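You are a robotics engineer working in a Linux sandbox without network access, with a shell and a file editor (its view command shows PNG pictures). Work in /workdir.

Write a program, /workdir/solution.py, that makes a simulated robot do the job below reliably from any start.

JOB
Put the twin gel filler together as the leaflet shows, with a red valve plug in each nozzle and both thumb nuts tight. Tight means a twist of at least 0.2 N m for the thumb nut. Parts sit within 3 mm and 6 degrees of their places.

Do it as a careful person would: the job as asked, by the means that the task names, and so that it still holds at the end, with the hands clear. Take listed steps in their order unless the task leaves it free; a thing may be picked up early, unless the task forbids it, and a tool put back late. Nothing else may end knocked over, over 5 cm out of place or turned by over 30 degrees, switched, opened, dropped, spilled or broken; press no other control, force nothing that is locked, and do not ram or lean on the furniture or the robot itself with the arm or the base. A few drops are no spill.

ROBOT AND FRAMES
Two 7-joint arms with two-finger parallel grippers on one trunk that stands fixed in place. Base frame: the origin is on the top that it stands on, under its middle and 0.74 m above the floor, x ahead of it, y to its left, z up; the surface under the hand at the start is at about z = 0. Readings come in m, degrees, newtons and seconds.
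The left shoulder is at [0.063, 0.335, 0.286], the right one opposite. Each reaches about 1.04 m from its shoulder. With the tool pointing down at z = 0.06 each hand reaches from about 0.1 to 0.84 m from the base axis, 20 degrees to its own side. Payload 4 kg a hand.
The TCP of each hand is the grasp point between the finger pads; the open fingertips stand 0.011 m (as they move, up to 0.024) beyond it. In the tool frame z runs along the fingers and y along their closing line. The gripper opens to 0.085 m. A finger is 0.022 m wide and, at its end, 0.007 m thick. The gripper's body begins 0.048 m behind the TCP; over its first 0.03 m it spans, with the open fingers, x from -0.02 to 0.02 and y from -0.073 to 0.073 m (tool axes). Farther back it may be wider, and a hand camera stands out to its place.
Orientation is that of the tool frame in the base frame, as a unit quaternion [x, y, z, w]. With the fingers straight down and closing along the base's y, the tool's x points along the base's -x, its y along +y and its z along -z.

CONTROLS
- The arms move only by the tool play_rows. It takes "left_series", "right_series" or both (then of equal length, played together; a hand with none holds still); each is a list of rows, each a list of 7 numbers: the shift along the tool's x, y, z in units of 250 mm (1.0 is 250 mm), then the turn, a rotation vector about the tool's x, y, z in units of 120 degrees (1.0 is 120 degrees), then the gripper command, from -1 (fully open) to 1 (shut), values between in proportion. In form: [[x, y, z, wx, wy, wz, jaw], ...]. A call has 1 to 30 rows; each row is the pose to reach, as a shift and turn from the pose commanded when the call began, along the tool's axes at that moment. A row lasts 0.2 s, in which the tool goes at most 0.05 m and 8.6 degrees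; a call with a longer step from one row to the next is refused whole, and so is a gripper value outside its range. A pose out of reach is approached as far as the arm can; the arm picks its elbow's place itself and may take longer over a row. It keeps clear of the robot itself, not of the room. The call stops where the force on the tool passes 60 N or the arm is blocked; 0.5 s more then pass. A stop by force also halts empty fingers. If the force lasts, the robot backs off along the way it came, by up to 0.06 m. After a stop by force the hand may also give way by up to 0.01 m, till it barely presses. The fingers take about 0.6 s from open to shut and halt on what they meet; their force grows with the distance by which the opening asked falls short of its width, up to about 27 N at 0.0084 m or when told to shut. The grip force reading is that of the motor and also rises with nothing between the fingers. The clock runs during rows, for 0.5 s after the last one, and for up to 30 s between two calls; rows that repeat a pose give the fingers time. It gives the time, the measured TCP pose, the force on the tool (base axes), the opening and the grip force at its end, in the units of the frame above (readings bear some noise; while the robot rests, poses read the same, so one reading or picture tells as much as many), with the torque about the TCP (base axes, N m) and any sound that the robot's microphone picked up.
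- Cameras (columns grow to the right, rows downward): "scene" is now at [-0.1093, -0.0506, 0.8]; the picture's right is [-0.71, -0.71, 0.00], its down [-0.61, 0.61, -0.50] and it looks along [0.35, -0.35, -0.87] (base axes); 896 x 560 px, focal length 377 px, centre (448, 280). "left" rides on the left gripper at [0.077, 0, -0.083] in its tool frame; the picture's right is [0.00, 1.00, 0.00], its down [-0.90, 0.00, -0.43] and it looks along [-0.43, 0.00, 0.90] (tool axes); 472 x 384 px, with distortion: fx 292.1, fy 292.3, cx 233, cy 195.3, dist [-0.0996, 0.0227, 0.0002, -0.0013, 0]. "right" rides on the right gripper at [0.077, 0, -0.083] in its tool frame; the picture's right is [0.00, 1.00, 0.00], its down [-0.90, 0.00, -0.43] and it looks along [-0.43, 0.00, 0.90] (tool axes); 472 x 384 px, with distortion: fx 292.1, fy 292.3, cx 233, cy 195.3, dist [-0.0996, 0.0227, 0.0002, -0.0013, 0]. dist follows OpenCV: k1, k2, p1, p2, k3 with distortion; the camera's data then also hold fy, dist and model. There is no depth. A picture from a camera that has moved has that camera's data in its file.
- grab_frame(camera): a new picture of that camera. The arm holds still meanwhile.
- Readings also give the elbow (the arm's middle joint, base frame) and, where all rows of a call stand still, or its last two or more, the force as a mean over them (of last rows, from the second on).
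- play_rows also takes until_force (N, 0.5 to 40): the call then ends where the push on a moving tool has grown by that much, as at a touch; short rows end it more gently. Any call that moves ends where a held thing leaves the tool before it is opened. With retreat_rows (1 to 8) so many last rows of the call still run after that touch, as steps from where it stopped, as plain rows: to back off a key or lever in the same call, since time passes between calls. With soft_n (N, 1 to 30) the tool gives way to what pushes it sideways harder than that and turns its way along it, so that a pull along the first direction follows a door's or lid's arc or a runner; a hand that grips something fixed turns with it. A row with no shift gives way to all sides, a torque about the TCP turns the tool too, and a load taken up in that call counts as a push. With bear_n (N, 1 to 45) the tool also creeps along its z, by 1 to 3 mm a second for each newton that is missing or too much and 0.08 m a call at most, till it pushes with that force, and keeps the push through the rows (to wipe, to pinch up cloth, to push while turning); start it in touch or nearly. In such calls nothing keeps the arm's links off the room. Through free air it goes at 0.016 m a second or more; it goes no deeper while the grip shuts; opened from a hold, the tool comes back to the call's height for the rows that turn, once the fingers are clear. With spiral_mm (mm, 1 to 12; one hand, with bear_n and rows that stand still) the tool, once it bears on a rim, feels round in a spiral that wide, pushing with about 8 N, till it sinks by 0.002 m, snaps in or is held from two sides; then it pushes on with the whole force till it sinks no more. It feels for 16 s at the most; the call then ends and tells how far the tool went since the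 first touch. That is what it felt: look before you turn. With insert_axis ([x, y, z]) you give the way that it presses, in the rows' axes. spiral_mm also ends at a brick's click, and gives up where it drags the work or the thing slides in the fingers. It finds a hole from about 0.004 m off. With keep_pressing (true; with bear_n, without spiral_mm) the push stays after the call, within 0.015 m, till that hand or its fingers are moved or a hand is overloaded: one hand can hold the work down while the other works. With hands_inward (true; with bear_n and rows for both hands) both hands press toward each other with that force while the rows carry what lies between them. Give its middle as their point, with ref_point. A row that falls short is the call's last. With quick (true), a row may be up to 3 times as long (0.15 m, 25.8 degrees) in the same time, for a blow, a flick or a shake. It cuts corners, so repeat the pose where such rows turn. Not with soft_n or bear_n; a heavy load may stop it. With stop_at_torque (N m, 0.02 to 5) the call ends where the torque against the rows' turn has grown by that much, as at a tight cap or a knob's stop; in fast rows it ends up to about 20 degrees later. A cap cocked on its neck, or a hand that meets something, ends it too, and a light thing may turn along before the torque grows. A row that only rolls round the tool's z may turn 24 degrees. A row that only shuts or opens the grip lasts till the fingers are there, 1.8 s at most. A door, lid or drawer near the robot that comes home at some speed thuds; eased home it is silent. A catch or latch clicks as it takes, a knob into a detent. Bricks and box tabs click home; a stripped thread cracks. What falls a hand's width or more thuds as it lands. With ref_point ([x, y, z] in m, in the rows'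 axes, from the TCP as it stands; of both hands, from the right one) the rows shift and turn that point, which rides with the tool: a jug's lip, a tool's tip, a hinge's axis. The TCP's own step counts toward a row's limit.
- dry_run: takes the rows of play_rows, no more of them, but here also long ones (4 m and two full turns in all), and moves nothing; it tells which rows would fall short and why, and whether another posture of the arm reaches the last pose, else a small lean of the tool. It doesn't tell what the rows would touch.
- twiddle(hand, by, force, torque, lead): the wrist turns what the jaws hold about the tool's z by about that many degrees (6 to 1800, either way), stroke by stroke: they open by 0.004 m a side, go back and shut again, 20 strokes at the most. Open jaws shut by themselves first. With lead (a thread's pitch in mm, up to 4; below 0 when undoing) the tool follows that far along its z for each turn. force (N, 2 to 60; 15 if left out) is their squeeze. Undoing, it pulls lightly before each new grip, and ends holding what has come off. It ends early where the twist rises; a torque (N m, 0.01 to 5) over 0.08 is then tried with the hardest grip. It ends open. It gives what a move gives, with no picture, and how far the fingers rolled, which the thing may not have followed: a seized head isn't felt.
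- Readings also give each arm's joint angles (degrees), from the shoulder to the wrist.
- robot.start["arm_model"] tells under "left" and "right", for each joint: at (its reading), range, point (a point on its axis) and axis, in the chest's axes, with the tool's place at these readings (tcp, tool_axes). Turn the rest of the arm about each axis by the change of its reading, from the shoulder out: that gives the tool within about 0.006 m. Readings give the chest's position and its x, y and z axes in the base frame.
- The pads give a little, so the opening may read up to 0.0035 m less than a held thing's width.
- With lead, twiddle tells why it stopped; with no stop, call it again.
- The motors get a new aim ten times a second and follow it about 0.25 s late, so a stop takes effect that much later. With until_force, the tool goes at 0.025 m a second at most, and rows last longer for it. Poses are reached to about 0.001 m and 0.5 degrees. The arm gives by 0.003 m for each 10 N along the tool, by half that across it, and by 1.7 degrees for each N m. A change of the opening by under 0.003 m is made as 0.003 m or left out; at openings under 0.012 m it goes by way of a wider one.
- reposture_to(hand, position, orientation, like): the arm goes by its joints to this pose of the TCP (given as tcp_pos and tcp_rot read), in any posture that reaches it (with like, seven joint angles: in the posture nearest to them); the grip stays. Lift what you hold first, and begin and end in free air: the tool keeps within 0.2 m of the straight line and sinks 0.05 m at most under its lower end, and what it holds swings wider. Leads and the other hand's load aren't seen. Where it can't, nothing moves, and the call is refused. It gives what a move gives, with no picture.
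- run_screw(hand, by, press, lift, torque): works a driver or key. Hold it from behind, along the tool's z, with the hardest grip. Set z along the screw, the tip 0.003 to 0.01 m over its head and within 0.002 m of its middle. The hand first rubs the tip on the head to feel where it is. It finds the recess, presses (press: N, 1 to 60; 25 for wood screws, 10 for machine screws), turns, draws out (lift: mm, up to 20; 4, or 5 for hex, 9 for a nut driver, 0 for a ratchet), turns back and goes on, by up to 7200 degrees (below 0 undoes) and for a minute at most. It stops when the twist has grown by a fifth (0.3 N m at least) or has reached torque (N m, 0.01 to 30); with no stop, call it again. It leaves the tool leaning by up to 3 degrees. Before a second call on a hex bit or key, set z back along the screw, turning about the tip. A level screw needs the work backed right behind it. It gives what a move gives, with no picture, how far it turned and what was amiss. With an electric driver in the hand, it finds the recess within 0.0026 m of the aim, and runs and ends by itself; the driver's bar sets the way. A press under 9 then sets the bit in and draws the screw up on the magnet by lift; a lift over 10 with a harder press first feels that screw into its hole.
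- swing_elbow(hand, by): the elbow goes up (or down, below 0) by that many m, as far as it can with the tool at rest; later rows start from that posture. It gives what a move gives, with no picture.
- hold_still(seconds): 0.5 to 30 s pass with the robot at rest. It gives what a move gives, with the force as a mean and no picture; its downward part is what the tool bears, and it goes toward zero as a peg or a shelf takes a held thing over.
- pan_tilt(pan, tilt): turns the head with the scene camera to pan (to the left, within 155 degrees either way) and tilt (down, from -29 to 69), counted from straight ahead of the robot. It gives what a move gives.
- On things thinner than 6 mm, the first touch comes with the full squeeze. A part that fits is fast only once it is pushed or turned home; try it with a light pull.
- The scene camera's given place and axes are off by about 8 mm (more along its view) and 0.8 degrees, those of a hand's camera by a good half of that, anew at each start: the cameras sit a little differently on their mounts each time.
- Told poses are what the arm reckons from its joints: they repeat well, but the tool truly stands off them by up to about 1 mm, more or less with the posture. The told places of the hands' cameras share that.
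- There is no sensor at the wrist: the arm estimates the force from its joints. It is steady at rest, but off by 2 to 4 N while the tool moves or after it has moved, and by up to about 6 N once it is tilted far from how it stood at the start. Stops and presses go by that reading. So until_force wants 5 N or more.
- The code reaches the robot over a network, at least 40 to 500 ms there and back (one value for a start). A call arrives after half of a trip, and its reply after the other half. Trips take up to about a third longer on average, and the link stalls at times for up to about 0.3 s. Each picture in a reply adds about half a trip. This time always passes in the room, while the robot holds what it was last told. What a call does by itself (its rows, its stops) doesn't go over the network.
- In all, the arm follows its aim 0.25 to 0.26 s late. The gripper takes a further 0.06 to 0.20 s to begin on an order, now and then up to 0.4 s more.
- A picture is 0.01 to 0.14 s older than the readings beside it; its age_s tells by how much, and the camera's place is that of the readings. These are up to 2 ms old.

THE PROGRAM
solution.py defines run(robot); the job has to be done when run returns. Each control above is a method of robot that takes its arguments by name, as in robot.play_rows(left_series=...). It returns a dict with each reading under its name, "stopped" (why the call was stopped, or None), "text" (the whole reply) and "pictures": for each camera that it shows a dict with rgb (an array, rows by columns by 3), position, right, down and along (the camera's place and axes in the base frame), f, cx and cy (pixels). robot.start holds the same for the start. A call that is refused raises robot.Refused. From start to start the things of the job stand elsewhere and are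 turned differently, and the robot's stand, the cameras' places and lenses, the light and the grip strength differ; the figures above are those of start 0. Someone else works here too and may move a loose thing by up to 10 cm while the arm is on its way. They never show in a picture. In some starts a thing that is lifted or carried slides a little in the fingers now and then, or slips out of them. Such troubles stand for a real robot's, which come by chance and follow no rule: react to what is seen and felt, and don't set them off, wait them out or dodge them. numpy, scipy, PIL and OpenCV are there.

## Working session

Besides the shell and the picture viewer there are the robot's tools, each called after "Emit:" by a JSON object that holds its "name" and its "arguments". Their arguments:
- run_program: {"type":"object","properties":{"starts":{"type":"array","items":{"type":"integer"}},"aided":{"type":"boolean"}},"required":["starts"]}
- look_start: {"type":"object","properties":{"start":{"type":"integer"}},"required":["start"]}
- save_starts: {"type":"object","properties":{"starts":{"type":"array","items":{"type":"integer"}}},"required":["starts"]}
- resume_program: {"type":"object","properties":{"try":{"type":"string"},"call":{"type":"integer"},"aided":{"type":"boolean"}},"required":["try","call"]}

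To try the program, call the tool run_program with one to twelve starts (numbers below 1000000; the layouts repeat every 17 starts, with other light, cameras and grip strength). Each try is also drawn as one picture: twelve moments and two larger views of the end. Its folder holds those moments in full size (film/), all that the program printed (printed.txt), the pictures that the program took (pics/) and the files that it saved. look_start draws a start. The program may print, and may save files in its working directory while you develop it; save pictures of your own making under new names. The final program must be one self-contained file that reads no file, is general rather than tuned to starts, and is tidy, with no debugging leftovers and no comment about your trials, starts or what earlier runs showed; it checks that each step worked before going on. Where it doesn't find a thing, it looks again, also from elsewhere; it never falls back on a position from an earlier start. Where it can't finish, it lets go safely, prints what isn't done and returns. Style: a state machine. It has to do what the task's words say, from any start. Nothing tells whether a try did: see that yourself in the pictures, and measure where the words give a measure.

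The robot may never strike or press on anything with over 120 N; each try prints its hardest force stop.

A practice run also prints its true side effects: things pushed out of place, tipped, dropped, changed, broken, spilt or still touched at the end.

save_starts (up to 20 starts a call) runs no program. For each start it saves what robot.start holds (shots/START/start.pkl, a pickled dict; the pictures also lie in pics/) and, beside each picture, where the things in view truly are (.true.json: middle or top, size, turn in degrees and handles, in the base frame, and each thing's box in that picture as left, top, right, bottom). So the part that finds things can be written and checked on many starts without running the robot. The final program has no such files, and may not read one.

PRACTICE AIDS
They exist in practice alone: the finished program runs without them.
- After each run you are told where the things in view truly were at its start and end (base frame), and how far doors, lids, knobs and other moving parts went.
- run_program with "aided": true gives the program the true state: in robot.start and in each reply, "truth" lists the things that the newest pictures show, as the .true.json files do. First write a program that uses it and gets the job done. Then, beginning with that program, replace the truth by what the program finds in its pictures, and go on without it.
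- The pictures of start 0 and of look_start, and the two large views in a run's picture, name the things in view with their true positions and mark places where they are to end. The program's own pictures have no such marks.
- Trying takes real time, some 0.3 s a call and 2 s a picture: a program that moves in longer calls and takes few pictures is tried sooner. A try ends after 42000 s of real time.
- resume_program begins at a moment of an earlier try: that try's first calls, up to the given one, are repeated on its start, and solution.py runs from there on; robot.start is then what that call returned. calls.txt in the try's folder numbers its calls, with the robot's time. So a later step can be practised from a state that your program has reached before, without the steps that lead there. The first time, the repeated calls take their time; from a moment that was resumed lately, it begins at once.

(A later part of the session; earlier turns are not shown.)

```bash
cd /workdir && sed -n 321,640p src/70_job.py
```

```text
        plan = self.plan
        self.arm.rise(CLEAR + 70)
        views = plan.look_round(self.base.T[:3, 3], 450)
        if not find_filler(views, plan.filler, plan.fixed):
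            self.setbacks += 3
            return self.retry("the base wasn't found", self.find_base)
        return self.carry if plan.load else self.choose

    # ------------------------------------------------------------ states: moving a part

    def choose(self):
        """Decide which part to take and how: straight to its place if a grasp allows it, else to a rest first."""
        plan, step = self.plan, self.step
        parts = sorted((part for part in plan.loose if part.kind == step.kind), key=lambda part: -part.score)
        if not parts:
            self.setbacks += 3
            self.sought = self.base.middle * (1, 1, 0.3)
            return self.retry("none was found", self.search)
        seat = (self.base.T @ self.seat())[:3, 3]
        in_the_way = [part for part in parts if norm(part.middle - seat) < 70 and part.T[2, 3] > 15]
        parts = in_the_way or parts
        for part in parts:
            if part not in self.inspected and (part.score < 0.45 or tilt(part.T) > 30 or not part.resting):
                plan.loose.remove(part)
                self.sought, self.setbacks = part.middle, self.setbacks + 1
                return self.search if self.setbacks < PATIENCE else self.give_up
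        upright = [grasp for grasp in grasps(step.kind) if grasp.lean <= step.lean]
        tasks = [task for part in parts for task in ways_to_take(plan, part, upright)[:8]]
        self.task = best_task(plan, tasks, self.final_place())
        for part in parts:
            tasks = [] if self.task else ways_to_take(plan, part, grasps(step.kind))
            for place in rests(plan, self.board, part) if tasks else ():
                self.task = self.task or best_task(plan, tasks, place)
        if self.task:
            return self.pick
        self.setbacks += 1
        if parts[0] not in self.inspected:
            return self.lost("no grasp reaches it as it was seen", parts[0])
        self.hemmed_in = parts[0]
        return self.retry("no grasp reaches it", self.shove)

    def shove(self):
        """Push a part that no grasp reaches into the open."""
        arm, part = self.arm, self.hemmed_in
        found = way_to_shove(self.plan, self.board, part)
        if not found:
            self.setbacks += 2
            return self.lost("it can't be pushed free", part)
        tool, way = found
        arm.grip(0)
        if self.plan.travel(shift(z=50) @ tool):
            if arm.move(tool, until_force=TOUCH + 2):
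                arm.move(shift(*way) @ tool, until_force=TOUCH + 2)
                part.T = shift(*(arm.T - tool)[:3, 3] - 10 * unit(way)) @ part.T
                arm.move(shift(*-6 * unit(way)) @ arm.T)
            arm.rise(tool[2, 3] + 50)
        return self.lost("pushed aside", part)

    def pick(self):
        """Look at the part from above the grasp, take it and lift it."""
        arm, plan, task = self.arm, self.plan, self.task
        part = task.part
        part.T = task.T
        arm.grip(task.opening)
        if not plan.travel(part.T @ task.grasp.T @ shift(z=-HOVER)):
            return self.lost("the hand didn't get to it", part)
        view, others = arm.look(), set(plan.things) - {part}
        seen = fit_closely(part, view, others)
        near = norm(seen.middle - part.middle) < (5 if part.kind in ROUND else 12)
        if near and looks_right(seen, [view], others) > 0.27:
            part.T = seen.T
        elif norm(part.middle - self.doubted) > 3:
            self.doubted, self.last_views = part.middle, [view]
            return self.lost("it isn't where it was", part)
        tool = part.T @ task.grasp.T
        reached = (arm.move(tool @ shift(z=-18))
                   and any(arm.move(tool, until_force=force) for force in (TOUCH + 2, TOUCH)))
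        if reached or norm((arm.T - tool)[:3, 3]) < 2:
            arm.grip(0)
        if not arm.holds(task.grasp.width) or arm.asked:
            arm.grip(task.opening)
            arm.back_off(HOVER)
            return self.lost("the grasp missed", part)
        self.take_load(part)
        arm.rise(arm.T[2, 3] + 40)
        self.misses = 0
        return self.carry

    def carry(self):
        """Bring the part over its place, and see how it lies in the fingers and where the place is now."""
        arm, plan = self.arm, self.plan
        if not arm.holds(self.task.grasp.width) or not self.choose_pose():
            return self.hold_failed("it can't be put in place as it is held")
        over = self.aim(self.task.place.lead + 25 + plan.sag)
        aside = self.step.aside * self.final * self.base.T[:3, 1]
        if not any(arm.holds(self.task.grasp.width) and plan.travel(shift(*side * aside) @ over) for side in (-1, 1)):
            return self.hold_failed("no way leads to its place")
        view = arm.look()
        swung = self.see_load(view)
        if swung is None:
            return self.hold_failed("it lies askew in the fingers")
        if not self.see_place(view, 2):
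            return self.retry("the filler isn't where it was", self.find_base)
        return self.retry("it has swung in the fingers", self.carry) if swung > 5 else self.line_up

    def line_up(self):
        """Hold the part just over its place, and correct by one more picture."""
        arm, lead = self.arm, self.task.place.lead
        if not arm.move(self.aim(lead + 7), 100):
            return self.hold_failed("the way down is blocked")
        view = arm.look()
        swung = self.see_load(view)
        if swung is None:
            return self.hold_failed("it lies askew in the fingers")
        if self.gap() < lead:             # it has slid down into its place; lifting it could pull a barrel off
            return self.insert
        if swung > 5:
            return self.back_out("it has swung in the fingers")
        self.see_place(view, 0.7)
        return self.insert if arm.move(self.aim(lead + 4)) else self.back_out("the way down is blocked")

    def insert(self):
        """Lower the part into its place; after a miss, feel for the opening."""
        arm, step, lead = self.arm, self.step, self.task.place.lead
        entered = (step.entered if self.final else 4) + 0.5 * min(self.misses, 2)
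        if self.final and step.aside and lead > 20 and arm.lower(self.gap() - lead + 12, TOUCH):
            swung = self.see_load(arm.look())
            if swung is None or swung > 3:
                return self.back_out("it caught on a post")
        arm.lower(self.gap() + 5, TOUCH)
        if self.gap() > entered and self.misses % 2:
            arm.bear(TOUCH + 2, spiral=4)
            arm.lower(self.gap() + 5, TOUCH)
        if self.gap() > entered or not arm.holds(self.task.grasp.width):
            return self.back_out(f"it stopped {self.gap():.0f} mm short")
        return self.push if self.final and step.push and self.gap() > 1.5 else self.release

    def push(self):
        """Push a part that sits tight further in."""
        arm, step = self.arm, self.step
        if step.kind == "plug":
            arm.bear(step.push, spiral=4)
            if self.gap() < 4:
                off_centre = (self.held.T - self.base.T @ shift(step.x))[:2, 3]
                arm.move(shift(*np.clip(-off_centre, -2, 2)) @ arm.T)
                self.see_place(arm.look(), 2)
        else:
            arm.lower(self.gap() + 1 + 0.3 * step.push, step.push)
        return self.release if self.gap() < step.lead - 4 else self.back_out("it didn't go in")

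    def back_out(self, reason):
        self.misses += 1
        self.arm.rise(self.aim(self.task.place.lead + 20)[2, 3])
        if not self.arm.holds(self.task.grasp.width) or self.misses > 3:
            return self.hold_failed(reason)
        return self.retry(reason, self.carry)

    def release(self):
        """Let go, back off, and see that the part stays as it was put."""
        arm, plan = self.arm, self.plan
        part = Body(plan.load.kind, shift(z=max(self.gap(), 0) * (self.final and self.step.entered > 4)) @ self.goal())
        put = part.T
        arm.grip(self.task.grasp.loose)
        plan.load = None
        arm.back_off(45)
        view = arm.look()
        refine({part: (1.5, 1.5, 0, 1, 1, 1)}, [view], plan.things)
        stays = edge_match(part, [view], plan.things) > 0.28 and norm((part.T - put)[:3, 3]) < 3.5
        part.T = shift(*(part.middle - apply(put, part.shape.middle))[:2]) @ put
        if tilt(put) > 30:
            return self.lost("laid on its side for a better grasp", part)
        if not stays:
            arm.rise(CLEAR)
            return self.lost("it didn't stay as it was put", part)
        if self.final:
            plan.filler.append(part)
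            checks = {"pan": self.try_floor, "clamp plate": self.gauge, "nut": self.run_down}
            return checks.get(part.kind, self.press if self.step.push else self.advance)
        part.resting, part.score, part.margin = True, 1, 1.5
        plan.loose.append(part)
        self.inspected.add(part)
        arm.rise(150)
        return self.retry("set down for a better grasp", self.choose)

    def set_aside(self):
        """Put down what the fingers hold, however it lies in them, and look for it there."""
        return self.lost("put down to be taken anew", self.put_down())

    def put_down(self):
        """Lower the held part onto a free spot and let go; the part as it was then."""
        arm, plan, part = self.arm, self.plan, self.held
        foot = (*part.middle[:2], apply(part.T, part.shape.hull)[:, 2].min())
        for spot in free_spots(plan, self.board, part.middle):
            if plan.travel(shift(*apply(self.board.T, spot) + 30 * UP - foot) @ part.T @ inv(plan.load.T)):
                break
        arm.lower(arm.T[2, 3], TOUCH)
        arm.grip(max(arm.opening + 10, 14))
        part, plan.load = self.held, None
        arm.back_off(HOVER)
        return part

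    # ------------------------------------------------------------ states: making fast

    def unfit(self, reason):
        """Count the last part as loose again."""
        self.task.part = self.plan.filler.pop()
        self.task.part.resting, self.task.part.score = True, 1
        self.plan.loose.append(self.task.part)
        self.inspected.add(self.task.part)
        self.arm.rise(CLEAR)
        return self.retry(reason, self.choose)

    def try_floor(self):
        """Feel toward two corners of its floor that the pan lies between its rails, not on one."""
        for point in ((-30, -8, 4), (30, 8, 4)):
            height = self.feel(self.plan.filler[-1], 0, point=point)
            if height is not None and height > 1.3:
                return self.lost("it lies on a rail", self.plan.filler.pop())
        return self.advance

    def press(self):
        """Feel with the fingertips that the part is home, and press it there if it isn't."""
        for force, most in ((0, 1.5), (45, 2), (45, 3)):
            height = self.feel(self.plan.filler[-1], 0, force)
            if height is not None and -4 < height < most:
                return self.advance
        return self.unfit("it didn't go home")

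    def gauge(self):
        """Feel that the clamp plate lies on the barrels; the nuts are measured against that height."""
        self.clamp_top = self.feel(self.plan.filler[-1], 14)
        if self.clamp_top is None or abs(self.clamp_top) > 2.5:
            return self.unfit("it doesn't lie on the barrels")
        return self.advance

    def reach_nut(self, nut):
        """Put the open fingers about the nut, with the wrist ready for a stroke; true if they came there."""
        grasp = next(grasp for grasp in grasps("nut") if not grasp.lean)
        tools = np.array([nut.T @ turn(z=yaw) @ grasp.T for yaw in range(0, 360, 5)])
        tool = tools[np.abs(self.arm.posture(tools)[3] - STROKE / 2).argmin()]
        self.arm.grip(grasp.loose)
        return (self.plan.travel(shift(z=35) @ tool) and self.arm.move(shift(z=18) @ tool)
                and self.arm.move(tool, until_force=TOUCH + 2))

    def run_down(self):
        """Screw the nut down till it nearly touches: tightened alone, it would lever the clamp plate up."""
        arm, nut = self.arm, self.plan.filler[-1]
        height = self.feel(nut, 14)
        if height is None or height > self.step.entered:
            return self.unfit("it doesn't sit on the thread")
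        way = height - self.clamp_top - 0.4
        if way < 0.5:
            return self.tighten if self.step.x > 0 else self.advance
        count = int(np.ceil(way / PITCH * 360 / STROKE))
        stroke = way / PITCH * 360 / count
        if self.reach_nut(nut):
            for k in range(count):
                back = stroke if k < count - 1 else 0
                if not (arm.roll(0, stroke, way / count, stop_at_torque=0.5) and arm.roll(36, -back)):
                    break
        arm.grip(36)
        arm.back_off(35)
        self.setbacks += 2
        return self.run_down if self.setbacks < PATIENCE else self.retry("it doesn't screw down", self.give_up)

    def wring(self, nut):
        """Turn the nut as hard as the fingers can; the most twist that was felt.

        The twist rises and falls as the pads slip over the nut's facets, so the last stroke is read in many steps.
        """
        arm = self.arm
        reached = self.reach_nut(nut)
        idle, felt = [arm.torque[2]], []
        for steps, back in ((1, STROKE), (8, 0)) if reached else ():
            for _ in range(steps):
                arm.roll(0, STROKE / steps, stop_at_torque=0.7)
                felt.append(arm.torque[2])
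            arm.roll(36, max(arm.twist - STROKE / 2, -back))
            idle.append(arm.torque[2])
        arm.back_off(35)
        return max(felt, default=idle[0]) - np.mean(idle)

    def tighten(self):
        """Tighten the nuts by turns, till each has borne the twist after the other's first turn."""
        first, second = self.plan.filler[-2:]
        self.wring(second)
        slack = [first, second]
        for _ in range(4):
            slack = [nut for nut in slack if self.wring(nut) < TIGHT]
        return self.retry("the nuts don't get tight", self.give_up) if slack else self.advance

    def advance(self):
        print(f"{self.step.kind}: in place")
        self.done, self.setbacks, self.searches = self.done + 1, 0, 0
        self.arm.rise(CLEAR)
        return self.choose if self.done < len(STEPS) else self.finish

    # ------------------------------------------------------------ states: ending

    def finish(self):
        self.arm.rise(CLEAR + 80)
        print("The filler is put together.")

    def give_up(self):
        """Let go safely, and take the hand out of the way."""
        if self.plan and self.plan.load:
            self.put_down()
        if self.plan:
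            self.arm.rise(CLEAR + 80)


def run(robot):
    Job(robot).run()
```

```bash
cd /workdir && python3 - <<'E'
import ast,re,collections
s=open('solution.py').read()
t=ast.parse(s)
defs=set()
for n in ast.walk(t):
    if isinstance(n,(ast.FunctionDef,ast.ClassDef)): defs.add(n.name)
for n in t.body:
    if isinstance(n,ast.Assign):
        for x in ast.walk(n.targets[0]):
            if isinstance(x,ast.Name): defs.add(x.id)
    if isinstance(n,(ast.Import,ast.ImportFrom)):
        for a in n.names: defs.add(a.asname or a.name)
uses=collections.Counter()
for n in ast.walk(t):
    if isinstance(n,ast.Name) and isinstance(n.ctx,ast.Load): uses[n.id]+=1
    if isinstance(n,ast.Attribute) and isinstance(n.ctx,ast.Load): uses[n.attr]+=1
print('unused',[d for d in defs if not uses[d]])
attrs={n.attr for n in ast.walk(t) if isinstance(n,ast.Attribute) and isinstance(n.ctx,ast.Store)}
print('attrs unused',[a for a in attrs if not uses[a]])
for f in ast.walk(t):
    if isinstance(f,ast.FunctionDef):
        st={n.id for n in ast.walk(f) if isinstance(n,ast.Name) and isinstance(n.ctx,ast.Store)}|{a.arg for a in f.args.args}
        ld={n.id for n in ast.walk(f) if isinstance(n,ast.Name) and isinstance(n.ctx,ast.Load)}
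        u=st-ld-{'_','self'}
        if u: print(f.name,u)
print(re.findall(r'truth|pickle|open\(|imwrite|debug',s))
E
tail -5 solution.py; md5sum solution.py; cp solution.py dev/solution_041.py; df -h . | tail -1
```

```text
unused ['__init__', '__post_init__']
attrs unused []
[]
            self.arm.rise(CLEAR + 80)


def run(robot):
    Job(robot).run()
ac0570746e07004313d0ed78c2190fea  solution.py
/dev/vda        252G  3.3G   78G   5% /
```

Emit:
{"name": "run_program", "arguments": {"starts": [133,134,135,136,137,138,139,140,141,142,143,144], "aided": false}}

```text
start 133: the program ran to its end; ended at 350 s after 198 calls; force stops 1, the hardest at 60 N; side effects: none; picture: runs/041_start133/film.png
truly, at the start (base frame, m): drip pan middle [0.619, -0.596, 0.016], turned -62.0 degrees; nozzle plate middle [0.679, -0.516, 0.022], turned 135.0 degrees; nozzle middle [0.334, 0.025, 0.021], turned -136.0 degrees; valve plug middle [0.489, -0.199, 0.018], turned 59.0 degrees; barrel middle [0.304, -0.351, 0.028], turned -44.0 degrees; piston middle [0.385, -0.441, 0.047], turned 32.0 degrees; nozzle middle [0.263, -0.024, 0.021], turned 146.0 degrees; valve plug middle [0.283, -0.226, 0.018], turned -1.0 degrees; barrel middle [0.145, -0.132, 0.028], turned -108.0 degrees; piston middle [0.21, -0.067, 0.047], turned 46.0 degrees; clamp plate middle [0.738, -0.457, 0.022], turned 135.0 degrees; push bar middle [0.626, -0.257, 0.015], turned -154.0 degrees; thumb nut middle [0.416, -0.115, 0.014], turned -150.0 degrees; thumb nut middle [0.277, -0.3, 0.011], turned -149.0 degrees; leaflet middle [0.313, -0.6, 0.133], turned 132.0 degrees; filler base middle [0.499, -0.35, 0.092], turned 135.0 degrees
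truly, at the end (base frame, m): drip pan middle [0.539, -0.513, 0.028], turned -70.0 degrees; nozzle plate middle [0.629, -0.54, 0.068], turned 38.0 degrees; nozzle middle [0.334, 0.025, 0.021], turned -136.0 degrees; valve plug middle [0.489, -0.199, 0.018], turned 59.0 degrees; barrel middle [0.304, -0.351, 0.028], turned -44.0 degrees; piston middle [0.385, -0.441, 0.047], turned 32.0 degrees; nozzle middle [0.263, -0.024, 0.021], turned 146.0 degrees; valve plug middle [0.283, -0.226, 0.018], turned -1.0 degrees; barrel middle [0.145, -0.132, 0.028], turned -108.0 degrees; piston middle [0.21, -0.067, 0.047], turned 46.0 degrees; clamp plate middle [0.738, -0.457, 0.022], turned 135.0 degrees; push bar middle [0.626, -0.257, 0.015], turned -154.0 degrees; thumb nut middle [0.416, -0.115, 0.014], turned -150.0 degrees; thumb nut middle [0.277, -0.3, 0.011], turned -150.0 degrees; filler board middle [0.53, -0.318, 0.018], turned 135.0 degrees
pan: it stopped 3 mm short
pan: in place
nozzle plate: it stopped 49 mm short
nozzle plate: it caught on a post
nozzle plate: it caught on a post
nozzle plate: it can't be put in place as it is held
nozzle plate: put down to be taken anew
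nozzle plate: it stopped 51 mm short
nozzle plate: it stopped 77 mm short
nozzle plate: the filler isn't where it was
nozzle plate: the base wasn't found
nozzle plate: the base wasn't found
nozzle plate: the base wasn't found
nozzle plate: the base wasn't found
nozzle plate: the base wasn't found
nozzle plate: the base wasn't found
Not done: nozzle plate, nozzle, nozzle, plug, plug, barrel, barrel, piston, piston, clamp plate, nut, nut, bar

start 134: the program ran to its end; ended at 865 s after 539 calls; force stops 0; side effects: none; picture: runs/041_start134/film.png
truly, at the start (base frame, m): drip pan middle [0.605, -0.587, 0.016], turned 135.0 degrees; nozzle plate middle [0.679, -0.516, 0.022], turned 135.0 degrees; nozzle middle [0.332, -0.167, 0.029], turned -170.0 degrees; valve plug middle [0.552, -0.144, 0.018], turned 164.0 degrees; barrel middle [0.288, -0.346, 0.028], turned 58.0 degrees; piston middle [0.358, -0.284, 0.055], turned -133.0 degrees; nozzle middle [0.392, -0.22, 0.029], turned -142.0 degrees; valve plug middle [0.255, -0.225, 0.018], turned 174.0 degrees; barrel middle [0.307, 0.033, 0.02], turned 45.0 degrees; piston middle [0.187, -0.166, 0.055], turned -112.0 degrees; clamp plate middle [0.738, -0.457, 0.022], turned 135.0 degrees; push bar middle [0.607, -0.25, 0.015], turned 14.0 degrees; thumb nut middle [0.443, -0.071, 0.014], turned -78.0 degrees; thumb nut middle [0.387, -0.033, 0.014], turned -158.0 degrees; leaflet middle [0.267, -0.535, 0.133], turned 135.0 degrees; filler base middle [0.499, -0.35, 0.092], turned 135.0 degrees
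truly, at the end (base frame, m): drip pan middle [0.499, -0.35, 0.028], turned 135.0 degrees; nozzle plate middle [0.499, -0.35, 0.084], turned 135.0 degrees; nozzle middle [0.477, -0.328, 0.082], turned -165.0 degrees; valve plug middle [0.522, -0.373, 0.101], turned 170.0 degrees; barrel middle [0.522, -0.373, 0.124], turned 21.0 degrees; piston middle [0.522, -0.373, 0.15], turned -131.0 degrees; nozzle middle [0.522, -0.373, 0.082], turned -161.0 degrees; barrel middle [0.477, -0.328, 0.124], turned 15.0 degrees; piston middle [0.477, -0.328, 0.15], turned -109.0 degrees; clamp plate middle [0.498, -0.35, 0.156], turned 135.0 degrees; push bar middle [0.5, -0.35, 0.193], turned -45.0 degrees; thumb nut middle [0.555, -0.406, 0.166], turned -77.0 degrees; thumb nut middle [0.442, -0.293, 0.166], turned 150.0 degrees; filler base middle [0.499, -0.35, 0.092], turned 135.0 degrees; filler board middle [0.53, -0.318, 0.018], turned 135.0 degrees; leaflet middle [0.267, -0.535, 0.133], turned 135.0 degrees
pan: in place
nozzle plate: in place
nozzle: in place
nozzle: in place
plug: in place
plug: in place
barrel: in place
barrel: in place
piston: in place
piston: in place
clamp plate: in place
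nut: in place
nut: in place
bar: it stopped 13 mm short
bar: in place
The filler is put together.

start 135: the program ran to its end; ended at 860 s after 518 calls; force stops 0; side effects: none; picture: runs/041_start135/film.png
truly, at the start (base frame, m): drip pan middle [0.657, -0.634, 0.016], turned -42.0 degrees; nozzle plate middle [0.679, -0.516, 0.022], turned 135.0 degrees; nozzle middle [0.255, -0.068, 0.021], turned 113.0 degrees; valve plug middle [0.475, -0.15, 0.018], turned 149.0 degrees; barrel middle [0.369, -0.367, 0.036], turned -23.0 degrees; piston middle [0.281, -0.343, 0.047], turned 59.0 degrees; nozzle middle [0.149, -0.149, 0.021], turned -83.0 degrees; valve plug middle [0.353, -0.003, 0.018], turned -109.0 degrees; barrel middle [0.33, -0.271, 0.036], turned 20.0 degrees; piston middle [0.411, -0.173, 0.055], turned 82.0 degrees; clamp plate middle [0.738, -0.457, 0.022], turned 135.0 degrees; push bar middle [0.545, -0.176, 0.015], turned 55.0 degrees; thumb nut middle [0.396, -0.041, 0.014], turned 11.0 degrees; thumb nut middle [0.306, -0.1, 0.014], turned -1.0 degrees; leaflet middle [0.304, -0.589, 0.133], turned 130.0 degrees; filler base middle [0.499, -0.35, 0.092], turned 135.0 degrees
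truly, at the end (base frame, m): drip pan middle [0.499, -0.35, 0.028], turned -45.0 degrees; nozzle plate middle [0.5, -0.351, 0.084], turned 135.0 degrees; valve plug middle [0.523, -0.373, 0.102], turned 170.0 degrees; piston middle [0.477, -0.328, 0.15], turned 60.0 degrees; piston middle [0.523, -0.374, 0.15], turned 88.0 degrees; clamp plate middle [0.499, -0.351, 0.156], turned 135.0 degrees; push bar middle [0.5, -0.351, 0.193], turned -45.0 degrees; thumb nut middle [0.442, -0.294, 0.166], turned -67.0 degrees; thumb nut middle [0.556, -0.407, 0.166], turned 19.0 degrees; filler base middle [0.499, -0.35, 0.092], turned 135.0 degrees; filler board middle [0.531, -0.318, 0.018], turned 135.0 degrees; leaflet middle [0.304, -0.589, 0.133], turned 130.0 degrees
pan: in place
nozzle plate: in place
nozzle: in place
nozzle: in place
plug: in place
plug: in place
barrel: in place
barrel: in place
piston: in place
piston: in place
clamp plate: in place
nut: in place
nut: in place
bar: in place
The filler is put together.

start 136: the program ran to its end; ended at 937 s after 602 calls; force stops 0; side effects: none; picture: runs/041_start136/film.png
truly, at the start (base frame, m): drip pan middle [0.528, -0.55, 0.015], turned -45.0 degrees; nozzle plate middle [0.679, -0.516, 0.022], turned 135.0 degrees; nozzle middle [0.272, 0.008, 0.021], turned -81.0 degrees; valve plug middle [0.521, -0.181, 0.018], turned -66.0 degrees; barrel middle [0.43, -0.477, 0.028], turned -175.0 degrees; piston middle [0.347, -0.341, 0.055], turned -149.0 degrees; nozzle middle [0.32, -0.15, 0.029], turned 130.0 degrees; valve plug middle [0.233, -0.146, 0.018], turned -56.0 degrees; barrel middle [0.448, -0.119, 0.036], turned -4.0 degrees; piston middle [0.21, -0.217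, 0.055], turned 29.0 degrees; clamp plate middle [0.738, -0.457, 0.022], turned 135.0 degrees; push bar middle [0.436, -0.029, 0.015], turned -45.0 degrees; thumb nut middle [0.4, -0.064, 0.014], turned -48.0 degrees; thumb nut middle [0.163, -0.101, 0.006], turned -61.0 degrees; leaflet middle [0.252, -0.57, 0.133], turned 146.0 degrees; filler base middle [0.499, -0.35, 0.092], turned 135.0 degrees
truly, at the end (base frame, m): drip pan middle [0.499, -0.349, 0.028], turned -45.0 degrees; nozzle plate middle [0.499, -0.35, 0.084], turned 135.0 degrees; valve plug middle [0.522, -0.373, 0.101], turned -53.0 degrees; piston middle [0.522, -0.373, 0.15], turned -151.0 degrees; nozzle middle [0.476, -0.327, 0.082], turned 135.0 degrees; barrel middle [0.522, -0.373, 0.124], turned -9.0 degrees; piston middle [0.476, -0.328, 0.15], turned 29.0 degrees; clamp plate middle [0.499, -0.35, 0.156], turned 135.0 degrees; push bar middle [0.5, -0.35, 0.193], turned -44.0 degrees; thumb nut middle [0.556, -0.406, 0.166], turned -39.0 degrees; thumb nut middle [0.443, -0.293, 0.166], turned -104.0 degrees; filler base middle [0.499, -0.349, 0.092], turned 135.0 degrees; filler board middle [0.531, -0.318, 0.018], turned 135.0 degrees; leaflet middle [0.252, -0.57, 0.133], turned 146.0 degrees
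pan: in place
nozzle plate: in place
nozzle: in place
nozzle: the grasp missed
nozzle: laid on its side for a better grasp
nozzle: set down for a better grasp
nozzle: in place
plug: in place
plug: in place
barrel: in place
barrel: in place
piston: in place
piston: in place
clamp plate: in place
nut: in place
nut: in place
bar: in place
The filler is put together.

start 137: the program ran to its end; ended at 909 s after 510 calls; force stops 0; side effects: none; picture: runs/041_start137/film.png
truly, at the start (base frame, m): drip pan middle [0.595, -0.612, 0.016], turned 120.0 degrees; nozzle plate middle [0.679, -0.516, 0.022], turned 135.0 degrees; nozzle middle [0.284, -0.307, 0.021], turned 137.0 degrees; valve plug middle [0.467, -0.041, 0.018], turned 3.0 degrees; barrel middle [0.359, -0.418, 0.028], turned 1.0 degrees; piston middle [0.344, -0.339, 0.055], turned 47.0 degrees; nozzle middle [0.235, -0.146, 0.029], turned -114.0 degrees; valve plug middle [0.363, -0.006, 0.018], turned -7.0 degrees; barrel middle [0.313, -0.155, 0.036], turned -44.0 degrees; piston middle [0.205, -0.062, 0.047], turned 165.0 degrees; clamp plate middle [0.738, -0.457, 0.022], turned 135.0 degrees; push bar middle [0.53, -0.239, 0.015], turned 145.0 degrees; thumb nut middle [0.39, -0.22, 0.014], turned -53.0 degrees; thumb nut middle [0.301, 0.034, 0.006], turned -84.0 degrees; leaflet middle [0.291, -0.59, 0.133], turned 128.0 degrees; filler base middle [0.499, -0.35, 0.092], turned 135.0 degrees
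truly, at the end (base frame, m): drip pan middle [0.499, -0.349, 0.028], turned 135.0 degrees; nozzle plate middle [0.498, -0.35, 0.084], turned 135.0 degrees; nozzle middle [0.476, -0.327, 0.082], turned 120.0 degrees; valve plug middle [0.522, -0.373, 0.101], turned -3.0 degrees; piston middle [0.476, -0.328, 0.15], turned 45.0 degrees; piston middle [0.521, -0.373, 0.15], turned 166.0 degrees; clamp plate middle [0.498, -0.35, 0.156], turned 135.0 degrees; push bar middle [0.499, -0.35, 0.193], turned 135.0 degrees; thumb nut middle [0.556, -0.406, 0.166], turned -26.0 degrees; thumb nut middle [0.442, -0.293, 0.166], turned -175.0 degrees; filler base middle [0.499, -0.35, 0.092], turned 135.0 degrees; filler board middle [0.531, -0.318, 0.018], turned 135.0 degrees; leaflet middle [0.291, -0.59, 0.133], turned 128.0 degrees
pan: in place
nozzle plate: in place
nozzle: in place
nozzle: in place
plug: in place
plug: in place
barrel: in place
barrel: in place
piston: in place
piston: in place
clamp plate: in place
nut: in place
nut: in place
bar: in place
The filler is put together.

start 138: the program ran to its end; ended at 954 s after 599 calls; force stops 0; side effects: none; picture: runs/041_start138/film.png
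truly, at the start (base frame, m): drip pan middle [0.667, 0.489, 0.014], turned 32.0 degrees; nozzle plate middle [0.658, 0.679, 0.022], turned -135.0 degrees; nozzle middle [0.363, 0.221, 0.029], turned 95.0 degrees; valve plug middle [0.339, 0.6, 0.018], turned -10.0 degrees; barrel middle [0.401, 0.371, 0.036], turned -173.0 degrees; piston middle [0.597, 0.385, 0.047], turned -123.0 degrees; nozzle middle [0.167, 0.247, 0.021], turned 155.0 degrees; valve plug middle [0.437, 0.264, 0.01], turned 62.0 degrees; barrel middle [0.224, 0.425, 0.036], turned -176.0 degrees; piston middle [0.347, 0.29, 0.055], turned 130.0 degrees; clamp plate middle [0.599, 0.737, 0.022], turned -135.0 degrees; push bar middle [0.263, 0.515, 0.015], turned -17.0 degrees; thumb nut middle [0.294, 0.167, 0.006], turned -55.0 degrees; thumb nut middle [0.307, 0.11, 0.006], turned -158.0 degrees; filler base middle [0.492, 0.498, 0.092], turned -135.0 degrees; filler board middle [0.46, 0.53, 0.018], turned -135.0 degrees
truly, at the end (base frame, m): drip pan middle [0.49, 0.499, 0.028], turned 44.0 degrees; nozzle plate middle [0.491, 0.5, 0.084], turned -135.0 degrees; nozzle middle [0.468, 0.477, 0.082], turned -143.0 degrees; piston middle [0.514, 0.522, 0.15], turned 138.0 degrees; clamp plate middle [0.492, 0.499, 0.156], turned -135.0 degrees; push bar middle [0.491, 0.499, 0.193], turned 44.0 degrees; thumb nut middle [0.434, 0.443, 0.166], turned -158.0 degrees; thumb nut middle [0.548, 0.555, 0.166], turned -138.0 degrees; filler base middle [0.491, 0.499, 0.092], turned -135.0 degrees; filler board middle [0.46, 0.53, 0.018], turned -135.0 degrees; leaflet middle [0.713, 0.247, 0.133], turned -137.0 degrees
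pan: it slipped out of the fingers
pan: in place
nozzle plate: in place
nozzle: in place
nozzle: in place
plug: the grasp missed
plug: in place
plug: laid on its side for a better grasp
plug: set down for a better grasp
plug: in place
barrel: in place
barrel: in place
piston: in place
piston: in place
clamp plate: in place
nut: in place
nut: in place
bar: in place
The filler is put together.

start 139: the program ran to its end; ended at 984 s after 587 calls; force stops 0; side effects: none; picture: runs/041_start139/film.png
truly, at the start (base frame, m): drip pan middle [0.591, -0.611, 0.016], turned 177.0 degrees; nozzle plate middle [0.644, -0.481, 0.022], turned 135.0 degrees; nozzle middle [0.162, -0.061, 0.021], turned -137.0 degrees; valve plug middle [0.559, -0.188, 0.018], turned -161.0 degrees; barrel middle [0.354, -0.198, 0.036], turned 135.0 degrees; piston middle [0.403, -0.382, 0.055], turned -70.0 degrees; nozzle middle [0.22, -0.267, 0.021], turned 135.0 degrees; valve plug middle [0.145, -0.117, 0.01], turned 169.0 degrees; barrel middle [0.272, -0.207, 0.036], turned 104.0 degrees; piston middle [0.199, 0.008, 0.047], turned -33.0 degrees; clamp plate middle [0.702, -0.422, 0.022], turned 135.0 degrees; push bar middle [0.477, -0.112, 0.015], turned 154.0 degrees; thumb nut middle [0.207, -0.099, 0.014], turned -22.0 degrees; thumb nut middle [0.32, 0.069, 0.01], turned 93.0 degrees; leaflet middle [0.257, -0.597, 0.133], turned 132.0 degrees; filler base middle [0.463, -0.314, 0.092], turned 135.0 degrees
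truly, at the end (base frame, m): drip pan middle [0.465, -0.315, 0.028], turned 135.0 degrees; nozzle plate middle [0.464, -0.314, 0.084], turned 135.0 degrees; valve plug middle [0.487, -0.336, 0.101], turned -157.0 degrees; barrel middle [0.487, -0.336, 0.124], turned 129.0 degrees; piston middle [0.442, -0.292, 0.15], turned -74.0 degrees; nozzle middle [0.441, -0.292, 0.082], turned 119.0 degrees; barrel middle [0.441, -0.292, 0.124], turned 56.0 degrees; piston middle [0.487, -0.336, 0.15], turned -55.0 degrees; clamp plate middle [0.464, -0.314, 0.156], turned 135.0 degrees; push bar middle [0.465, -0.314, 0.193], turned 135.0 degrees; thumb nut middle [0.521, -0.371, 0.166], turned 11.0 degrees; thumb nut middle [0.407, -0.258, 0.166], turned -19.0 degrees; filler base middle [0.464, -0.314, 0.092], turned 135.0 degrees; filler board middle [0.496, -0.283, 0.018], turned 135.0 degrees; leaflet middle [0.257, -0.597, 0.133], turned 132.0 degrees
pan: it lies on a rail
pan: it stopped 5 mm short
pan: in place
nozzle plate: in place
nozzle: in place
nozzle: in place
plug: in place
plug: in place
barrel: in place
barrel: in place
piston: in place
piston: in place
clamp plate: it slipped out of the fingers
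clamp plate: in place
nut: in place
nut: in place
bar: in place
The filler is put together.

start 140: the program ran to its end; ended at 912 s after 545 calls; force stops 0; side effects: none; picture: runs/041_start140/film.png
truly, at the start (base frame, m): drip pan middle [0.668, -0.663, 0.016], turned -151.0 degrees; nozzle plate middle [0.679, -0.516, 0.022], turned 135.0 degrees; nozzle middle [0.144, -0.194, 0.021], turned -52.0 degrees; valve plug middle [0.733, -0.31, 0.018], turned -176.0 degrees; barrel middle [0.304, -0.354, 0.028], turned -127.0 degrees; piston middle [0.157, -0.101, 0.047], turned -158.0 degrees; nozzle middle [0.249, -0.245, 0.029], turned -73.0 degrees; valve plug middle [0.311, -0.291, 0.018], turned -177.0 degrees; barrel middle [0.296, 0.005, 0.028], turned -84.0 degrees; piston middle [0.335, -0.147, 0.055], turned 172.0 degrees; clamp plate middle [0.738, -0.457, 0.022], turned 135.0 degrees; push bar middle [0.501, -0.081, 0.015], turned -8.0 degrees; thumb nut middle [0.4, -0.21, 0.014], turned 71.0 degrees; thumb nut middle [0.364, -0.066, 0.014], turned -46.0 degrees; leaflet middle [0.258, -0.595, 0.133], turned 151.0 degrees; filler base middle [0.499, -0.35, 0.092], turned 135.0 degrees
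truly, at the end (base frame, m): drip pan middle [0.499, -0.349, 0.028], turned 135.0 degrees; nozzle plate middle [0.499, -0.35, 0.084], turned 135.0 degrees; nozzle middle [0.477, -0.327, 0.082], turned -105.0 degrees; barrel middle [0.476, -0.327, 0.124], turned -132.0 degrees; piston middle [0.476, -0.327, 0.15], turned -152.0 degrees; valve plug middle [0.477, -0.327, 0.101], turned 154.0 degrees; barrel middle [0.522, -0.373, 0.124], turned -82.0 degrees; piston middle [0.522, -0.373, 0.15], turned 138.0 degrees; clamp plate middle [0.498, -0.35, 0.156], turned 135.0 degrees; push bar middle [0.499, -0.35, 0.193], turned -46.0 degrees; thumb nut middle [0.442, -0.293, 0.166], turned 27.0 degrees; thumb nut middle [0.555, -0.406, 0.166], turned -33.0 degrees; filler base middle [0.499, -0.35, 0.092], turned 135.0 degrees; filler board middle [0.53, -0.318, 0.018], turned 135.0 degrees; leaflet middle [0.258, -0.595, 0.133], turned 151.0 degrees
pan: in place
nozzle plate: in place
nozzle: in place
nozzle: in place
plug: in place
plug: in place
barrel: in place
barrel: in place
piston: in place
piston: in place
clamp plate: in place
nut: in place
nut: in place
bar: in place
The filler is put together.

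start 141: the program ran to its end; ended at 1171 s after 694 calls; force stops 0; side effects: none; picture: runs/041_start141/film.png
truly, at the start (base frame, m): drip pan middle [0.511, -0.537, 0.015], turned 129.0 degrees; nozzle plate middle [0.679, -0.516, 0.022], turned 135.0 degrees; nozzle middle [0.4, -0.012, 0.029], turned -149.0 degrees; valve plug middle [0.649, -0.244, 0.018], turned 28.0 degrees; barrel middle [0.407, -0.452, 0.032], turned -36.0 degrees; piston middle [0.318, -0.414, 0.03], turned -68.0 degrees; nozzle middle [0.268, -0.173, 0.029], turned 116.0 degrees; valve plug middle [0.335, -0.245, 0.018], turned 104.0 degrees; barrel middle [0.254, -0.318, 0.028], turned 43.0 degrees; piston middle [0.321, -0.134, 0.055], turned -35.0 degrees; clamp plate middle [0.738, -0.457, 0.022], turned 135.0 degrees; push bar middle [0.551, -0.16, 0.015], turned 51.0 degrees; thumb nut middle [0.195, -0.228, 0.01], turned -1.0 degrees; thumb nut middle [0.252, -0.075, 0.011], turned 44.0 degrees; leaflet middle [0.266, -0.53, 0.133], turned 137.0 degrees; filler base middle [0.499, -0.35, 0.092], turned 135.0 degrees
truly, at the end (base frame, m): drip pan middle [0.498, -0.349, 0.028], turned 134.0 degrees; nozzle plate middle [0.497, -0.349, 0.084], turned 135.0 degrees; nozzle middle [0.52, -0.372, 0.082], turned 180.0 degrees; valve plug middle [0.476, -0.327, 0.101], turned 62.0 degrees; piston middle [0.476, -0.327, 0.15], turned -143.0 degrees; nozzle middle [0.475, -0.327, 0.082], turned -34.0 degrees; valve plug middle [0.52, -0.372, 0.101], turned 147.0 degrees; piston middle [0.52, -0.373, 0.15], turned -42.0 degrees; clamp plate middle [0.498, -0.349, 0.156], turned 135.0 degrees; push bar middle [0.498, -0.35, 0.193], turned -46.0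 degrees; thumb nut middle [0.442, -0.293, 0.166], turned -29.0 degrees; thumb nut middle [0.555, -0.406, 0.166], turned 32.0 degrees; filler base middle [0.498, -0.349, 0.092], turned 135.0 degrees; filler board middle [0.53, -0.318, 0.018], turned 135.0 degrees; leaflet middle [0.266, -0.53, 0.133], turned 137.0 degrees
pan: in place
nozzle plate: in place
nozzle: in place
nozzle: the grasp missed
nozzle: laid on its side for a better grasp
nozzle: the grasp missed
nozzle: in place
plug: in place
plug: in place
barrel: in place
barrel: in place
piston: in place
piston: set down for a better grasp
piston: in place
clamp plate: in place
nut: in place
nut: set down for a better grasp
nut: in place
bar: in place
The filler is put together.

start 142: the program ran to its end; ended at 973 s after 524 calls; force stops 0; side effects: none; picture: runs/041_start142/film.png
truly, at the start (base frame, m): drip pan middle [0.574, -0.568, 0.016], turned 171.0 degrees; nozzle plate middle [0.679, -0.516, 0.022], turned 135.0 degrees; nozzle middle [0.33, -0.085, 0.029], turned 170.0 degrees; valve plug middle [0.482, -0.162, 0.018], turned 53.0 degrees; barrel middle [0.315, -0.305, 0.036], turned -171.0 degrees; piston middle [0.464, -0.457, 0.055], turned -125.0 degrees; nozzle middle [0.474, -0.08, 0.029], turned -86.0 degrees; valve plug middle [0.368, -0.179, 0.018], turned -42.0 degrees; barrel middle [0.166, -0.103, 0.028], turned -10.0 degrees; piston middle [0.155, -0.215, 0.047], turned 4.0 degrees; clamp plate middle [0.738, -0.457, 0.022], turned 135.0 degrees; push bar middle [0.792, -0.367, 0.015], turned -165.0 degrees; thumb nut middle [0.306, -0.176, 0.014], turned -11.0 degrees; thumb nut middle [0.43, -0.146, 0.014], turned -72.0 degrees; leaflet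 middle [0.269, -0.599, 0.133], turned 124.0 degrees; filler base middle [0.499, -0.35, 0.092], turned 135.0 degrees
truly, at the end (base frame, m): drip pan middle [0.498, -0.349, 0.028], turned 135.0 degrees; nozzle plate middle [0.499, -0.35, 0.084], turned 135.0 degrees; nozzle middle [0.476, -0.327, 0.082], turned -158.0 degrees; valve plug middle [0.477, -0.327, 0.101], turned 27.0 degrees; barrel middle [0.521, -0.373, 0.124], turned -169.0 degrees; piston middle [0.521, -0.373, 0.15], turned -130.0 degrees; nozzle middle [0.521, -0.373, 0.082], turned -92.0 degrees; valve plug middle [0.521, -0.373, 0.101], turned -45.0 degrees; piston middle [0.476, -0.327, 0.15], turned -1.0 degrees; clamp plate middle [0.498, -0.35, 0.156], turned 135.0 degrees; push bar middle [0.499, -0.351, 0.193], turned 135.0 degrees; thumb nut middle [0.442, -0.293, 0.166], turned -68.0 degrees; thumb nut middle [0.555, -0.406, 0.166], turned -60.0 degrees; filler base middle [0.498, -0.349, 0.092], turned 135.0 degrees; filler board middle [0.53, -0.318, 0.018], turned 135.0 degrees; leaflet middle [0.269, -0.599, 0.133], turned 124.0 degrees
pan: it stopped 5 mm short
pan: in place
nozzle plate: in place
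nozzle: in place
nozzle: in place
plug: in place
plug: in place
barrel: in place
barrel: in place
piston: in place
piston: in place
clamp plate: in place
nut: in place
nut: in place
bar: in place
The filler is put together.

start 143: the program ran to its end; ended at 1009 s after 641 calls; force stops 0; side effects: none; picture: runs/041_start143/film.png
truly, at the start (base frame, m): drip pan middle [0.618, -0.653, 0.015], turned -100.0 degrees; nozzle plate middle [0.679, -0.516, 0.022], turned 135.0 degrees; nozzle middle [0.197, -0.128, 0.021], turned -50.0 degrees; valve plug middle [0.677, -0.293, 0.018], turned -118.0 degrees; barrel middle [0.39, -0.399, 0.036], turned 101.0 degrees; piston middle [0.281, -0.411, 0.011], turned 153.0 degrees; nozzle middle [0.144, -0.197, 0.021], turned -29.0 degrees; valve plug middle [0.257, -0.226, 0.018], turned 168.0 degrees; barrel middle [0.363, 0.002, 0.036], turned 90.0 degrees; piston middle [0.443, -0.116, 0.055], turned 167.0 degrees; clamp plate middle [0.738, -0.457, 0.022], turned 135.0 degrees; push bar middle [0.501, -0.535, 0.013], turned 41.0 degrees; thumb nut middle [0.302, -0.165, 0.014], turned -167.0 degrees; thumb nut middle [0.24, -0.031, 0.006], turned -61.0 degrees; leaflet middle [0.244, -0.586, 0.133], turned 132.0 degrees; filler base middle [0.499, -0.35, 0.092], turned 135.0 degrees
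truly, at the end (base frame, m): drip pan middle [0.499, -0.349, 0.028], turned -45.0 degrees; nozzle plate middle [0.499, -0.35, 0.084], turned 135.0 degrees; nozzle middle [0.521, -0.372, 0.082], turned -14.0 degrees; valve plug middle [0.521, -0.373, 0.101], turned -116.0 degrees; barrel middle [0.476, -0.328, 0.124], turned 135.0 degrees; nozzle middle [0.476, -0.328, 0.082], turned 18.0 degrees; barrel middle [0.521, -0.373, 0.124], turned 90.0 degrees; piston middle [0.521, -0.373, 0.15], turned 169.0 degrees; clamp plate middle [0.499, -0.351, 0.156], turned 135.0 degrees; push bar middle [0.499, -0.35, 0.193], turned 135.0 degrees; thumb nut middle [0.443, -0.293, 0.166], turned 113.0 degrees; thumb nut middle [0.556, -0.407, 0.166], turned -54.0 degrees; filler base middle [0.499, -0.35, 0.092], turned 135.0 degrees; filler board middle [0.531, -0.318, 0.018], turned 135.0 degrees; leaflet middle [0.244, -0.586, 0.133], turned 132.0 degrees
pan: it lies on a rail
pan: in place
nozzle plate: in place
nozzle: in place
nozzle: in place
plug: in place
plug: in place
barrel: in place
barrel: in place
piston: in place
piston: laid on its side for a better grasp
piston: set down for a better grasp
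piston: in place
clamp plate: in place
nut: in place
nut: in place
bar: in place
The filler is put together.

start 144: the program ran to its end; ended at 672 s after 375 calls; force stops 0; side effects: none; picture: runs/041_start144/film.png
truly, at the start (base frame, m): drip pan middle [0.562, -0.59, 0.014], turned -34.0 degrees; nozzle plate middle [0.679, -0.516, 0.022], turned 135.0 degrees; nozzle middle [0.219, -0.068, 0.021], turned -62.0 degrees; valve plug middle [0.599, -0.237, 0.018], turned -17.0 degrees; barrel middle [0.389, -0.233, 0.036], turned 135.0 degrees; piston middle [0.357, -0.417, 0.047], turned 44.0 degrees; nozzle middle [0.326, 0.018, 0.021], turned 85.0 degrees; valve plug middle [0.233, -0.29, 0.01], turned 171.0 degrees; barrel middle [0.166, -0.139, 0.028], turned 169.0 degrees; piston middle [0.231, 0.011, 0.011], turned -133.0 degrees; clamp plate middle [0.738, -0.457, 0.022], turned 135.0 degrees; push bar middle [0.52, -0.099, 0.015], turned 108.0 degrees; thumb nut middle [0.444, -0.046, 0.014], turned 9.0 degrees; thumb nut middle [0.354, -0.157, 0.014], turned 125.0 degrees; leaflet middle [0.307, -0.586, 0.133], turned 131.0 degrees; filler base middle [0.499, -0.35, 0.092], turned 135.0 degrees
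truly, at the end (base frame, m): drip pan middle [0.499, -0.349, 0.028], turned -45.0 degrees; nozzle plate middle [0.499, -0.35, 0.084], turned 135.0 degrees; nozzle middle [0.522, -0.373, 0.083], turned -114.0 degrees; valve plug middle [0.599, -0.237, 0.018], turned -17.0 degrees; barrel middle [0.388, -0.233, 0.036], turned 135.0 degrees; piston middle [0.357, -0.417, 0.047], turned 44.0 degrees; nozzle middle [0.41, -0.268, 0.022], turned 100.0 degrees; valve plug middle [0.233, -0.29, 0.01], turned 171.0 degrees; barrel middle [0.166, -0.139, 0.028], turned 169.0 degrees; piston middle [0.231, 0.011, 0.011], turned -133.0 degrees; clamp plate middle [0.738, -0.457, 0.022], turned 135.0 degrees; push bar middle [0.52, -0.1, 0.015], turned 108.0 degrees; thumb nut middle [0.444, -0.047, 0.014], turned 9.0 degrees; thumb nut middle [0.354, -0.157, 0.014], turned 125.0 degrees; filler base middle [0.499, -0.35, 0.092], turned 135.0 degrees; filler board middle [0.53, -0.318, 0.018], turned 135.0 degrees
pan: in place
nozzle plate: it can't be put in place as it is held
nozzle plate: put down to be taken anew
nozzle plate: in place
nozzle: in place
nozzle: it slipped out of the fingers
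nozzle: no grasp reaches it
nozzle: pushed aside
nozzle: no grasp reaches it
nozzle: it can't be pushed free
nozzle: it isn't where it was
nozzle: none was found
nozzle: no grasp reaches it
nozzle: pushed aside
nozzle: the grasp missed
nozzle: no grasp reaches it
nozzle: it can't be pushed free
nozzle: no grasp reaches it
nozzle: it can't be pushed free
nozzle: no grasp reaches it
Not done: nozzle, plug, plug, barrel, barrel, piston, piston, clamp plate, nut, nut, bar
```

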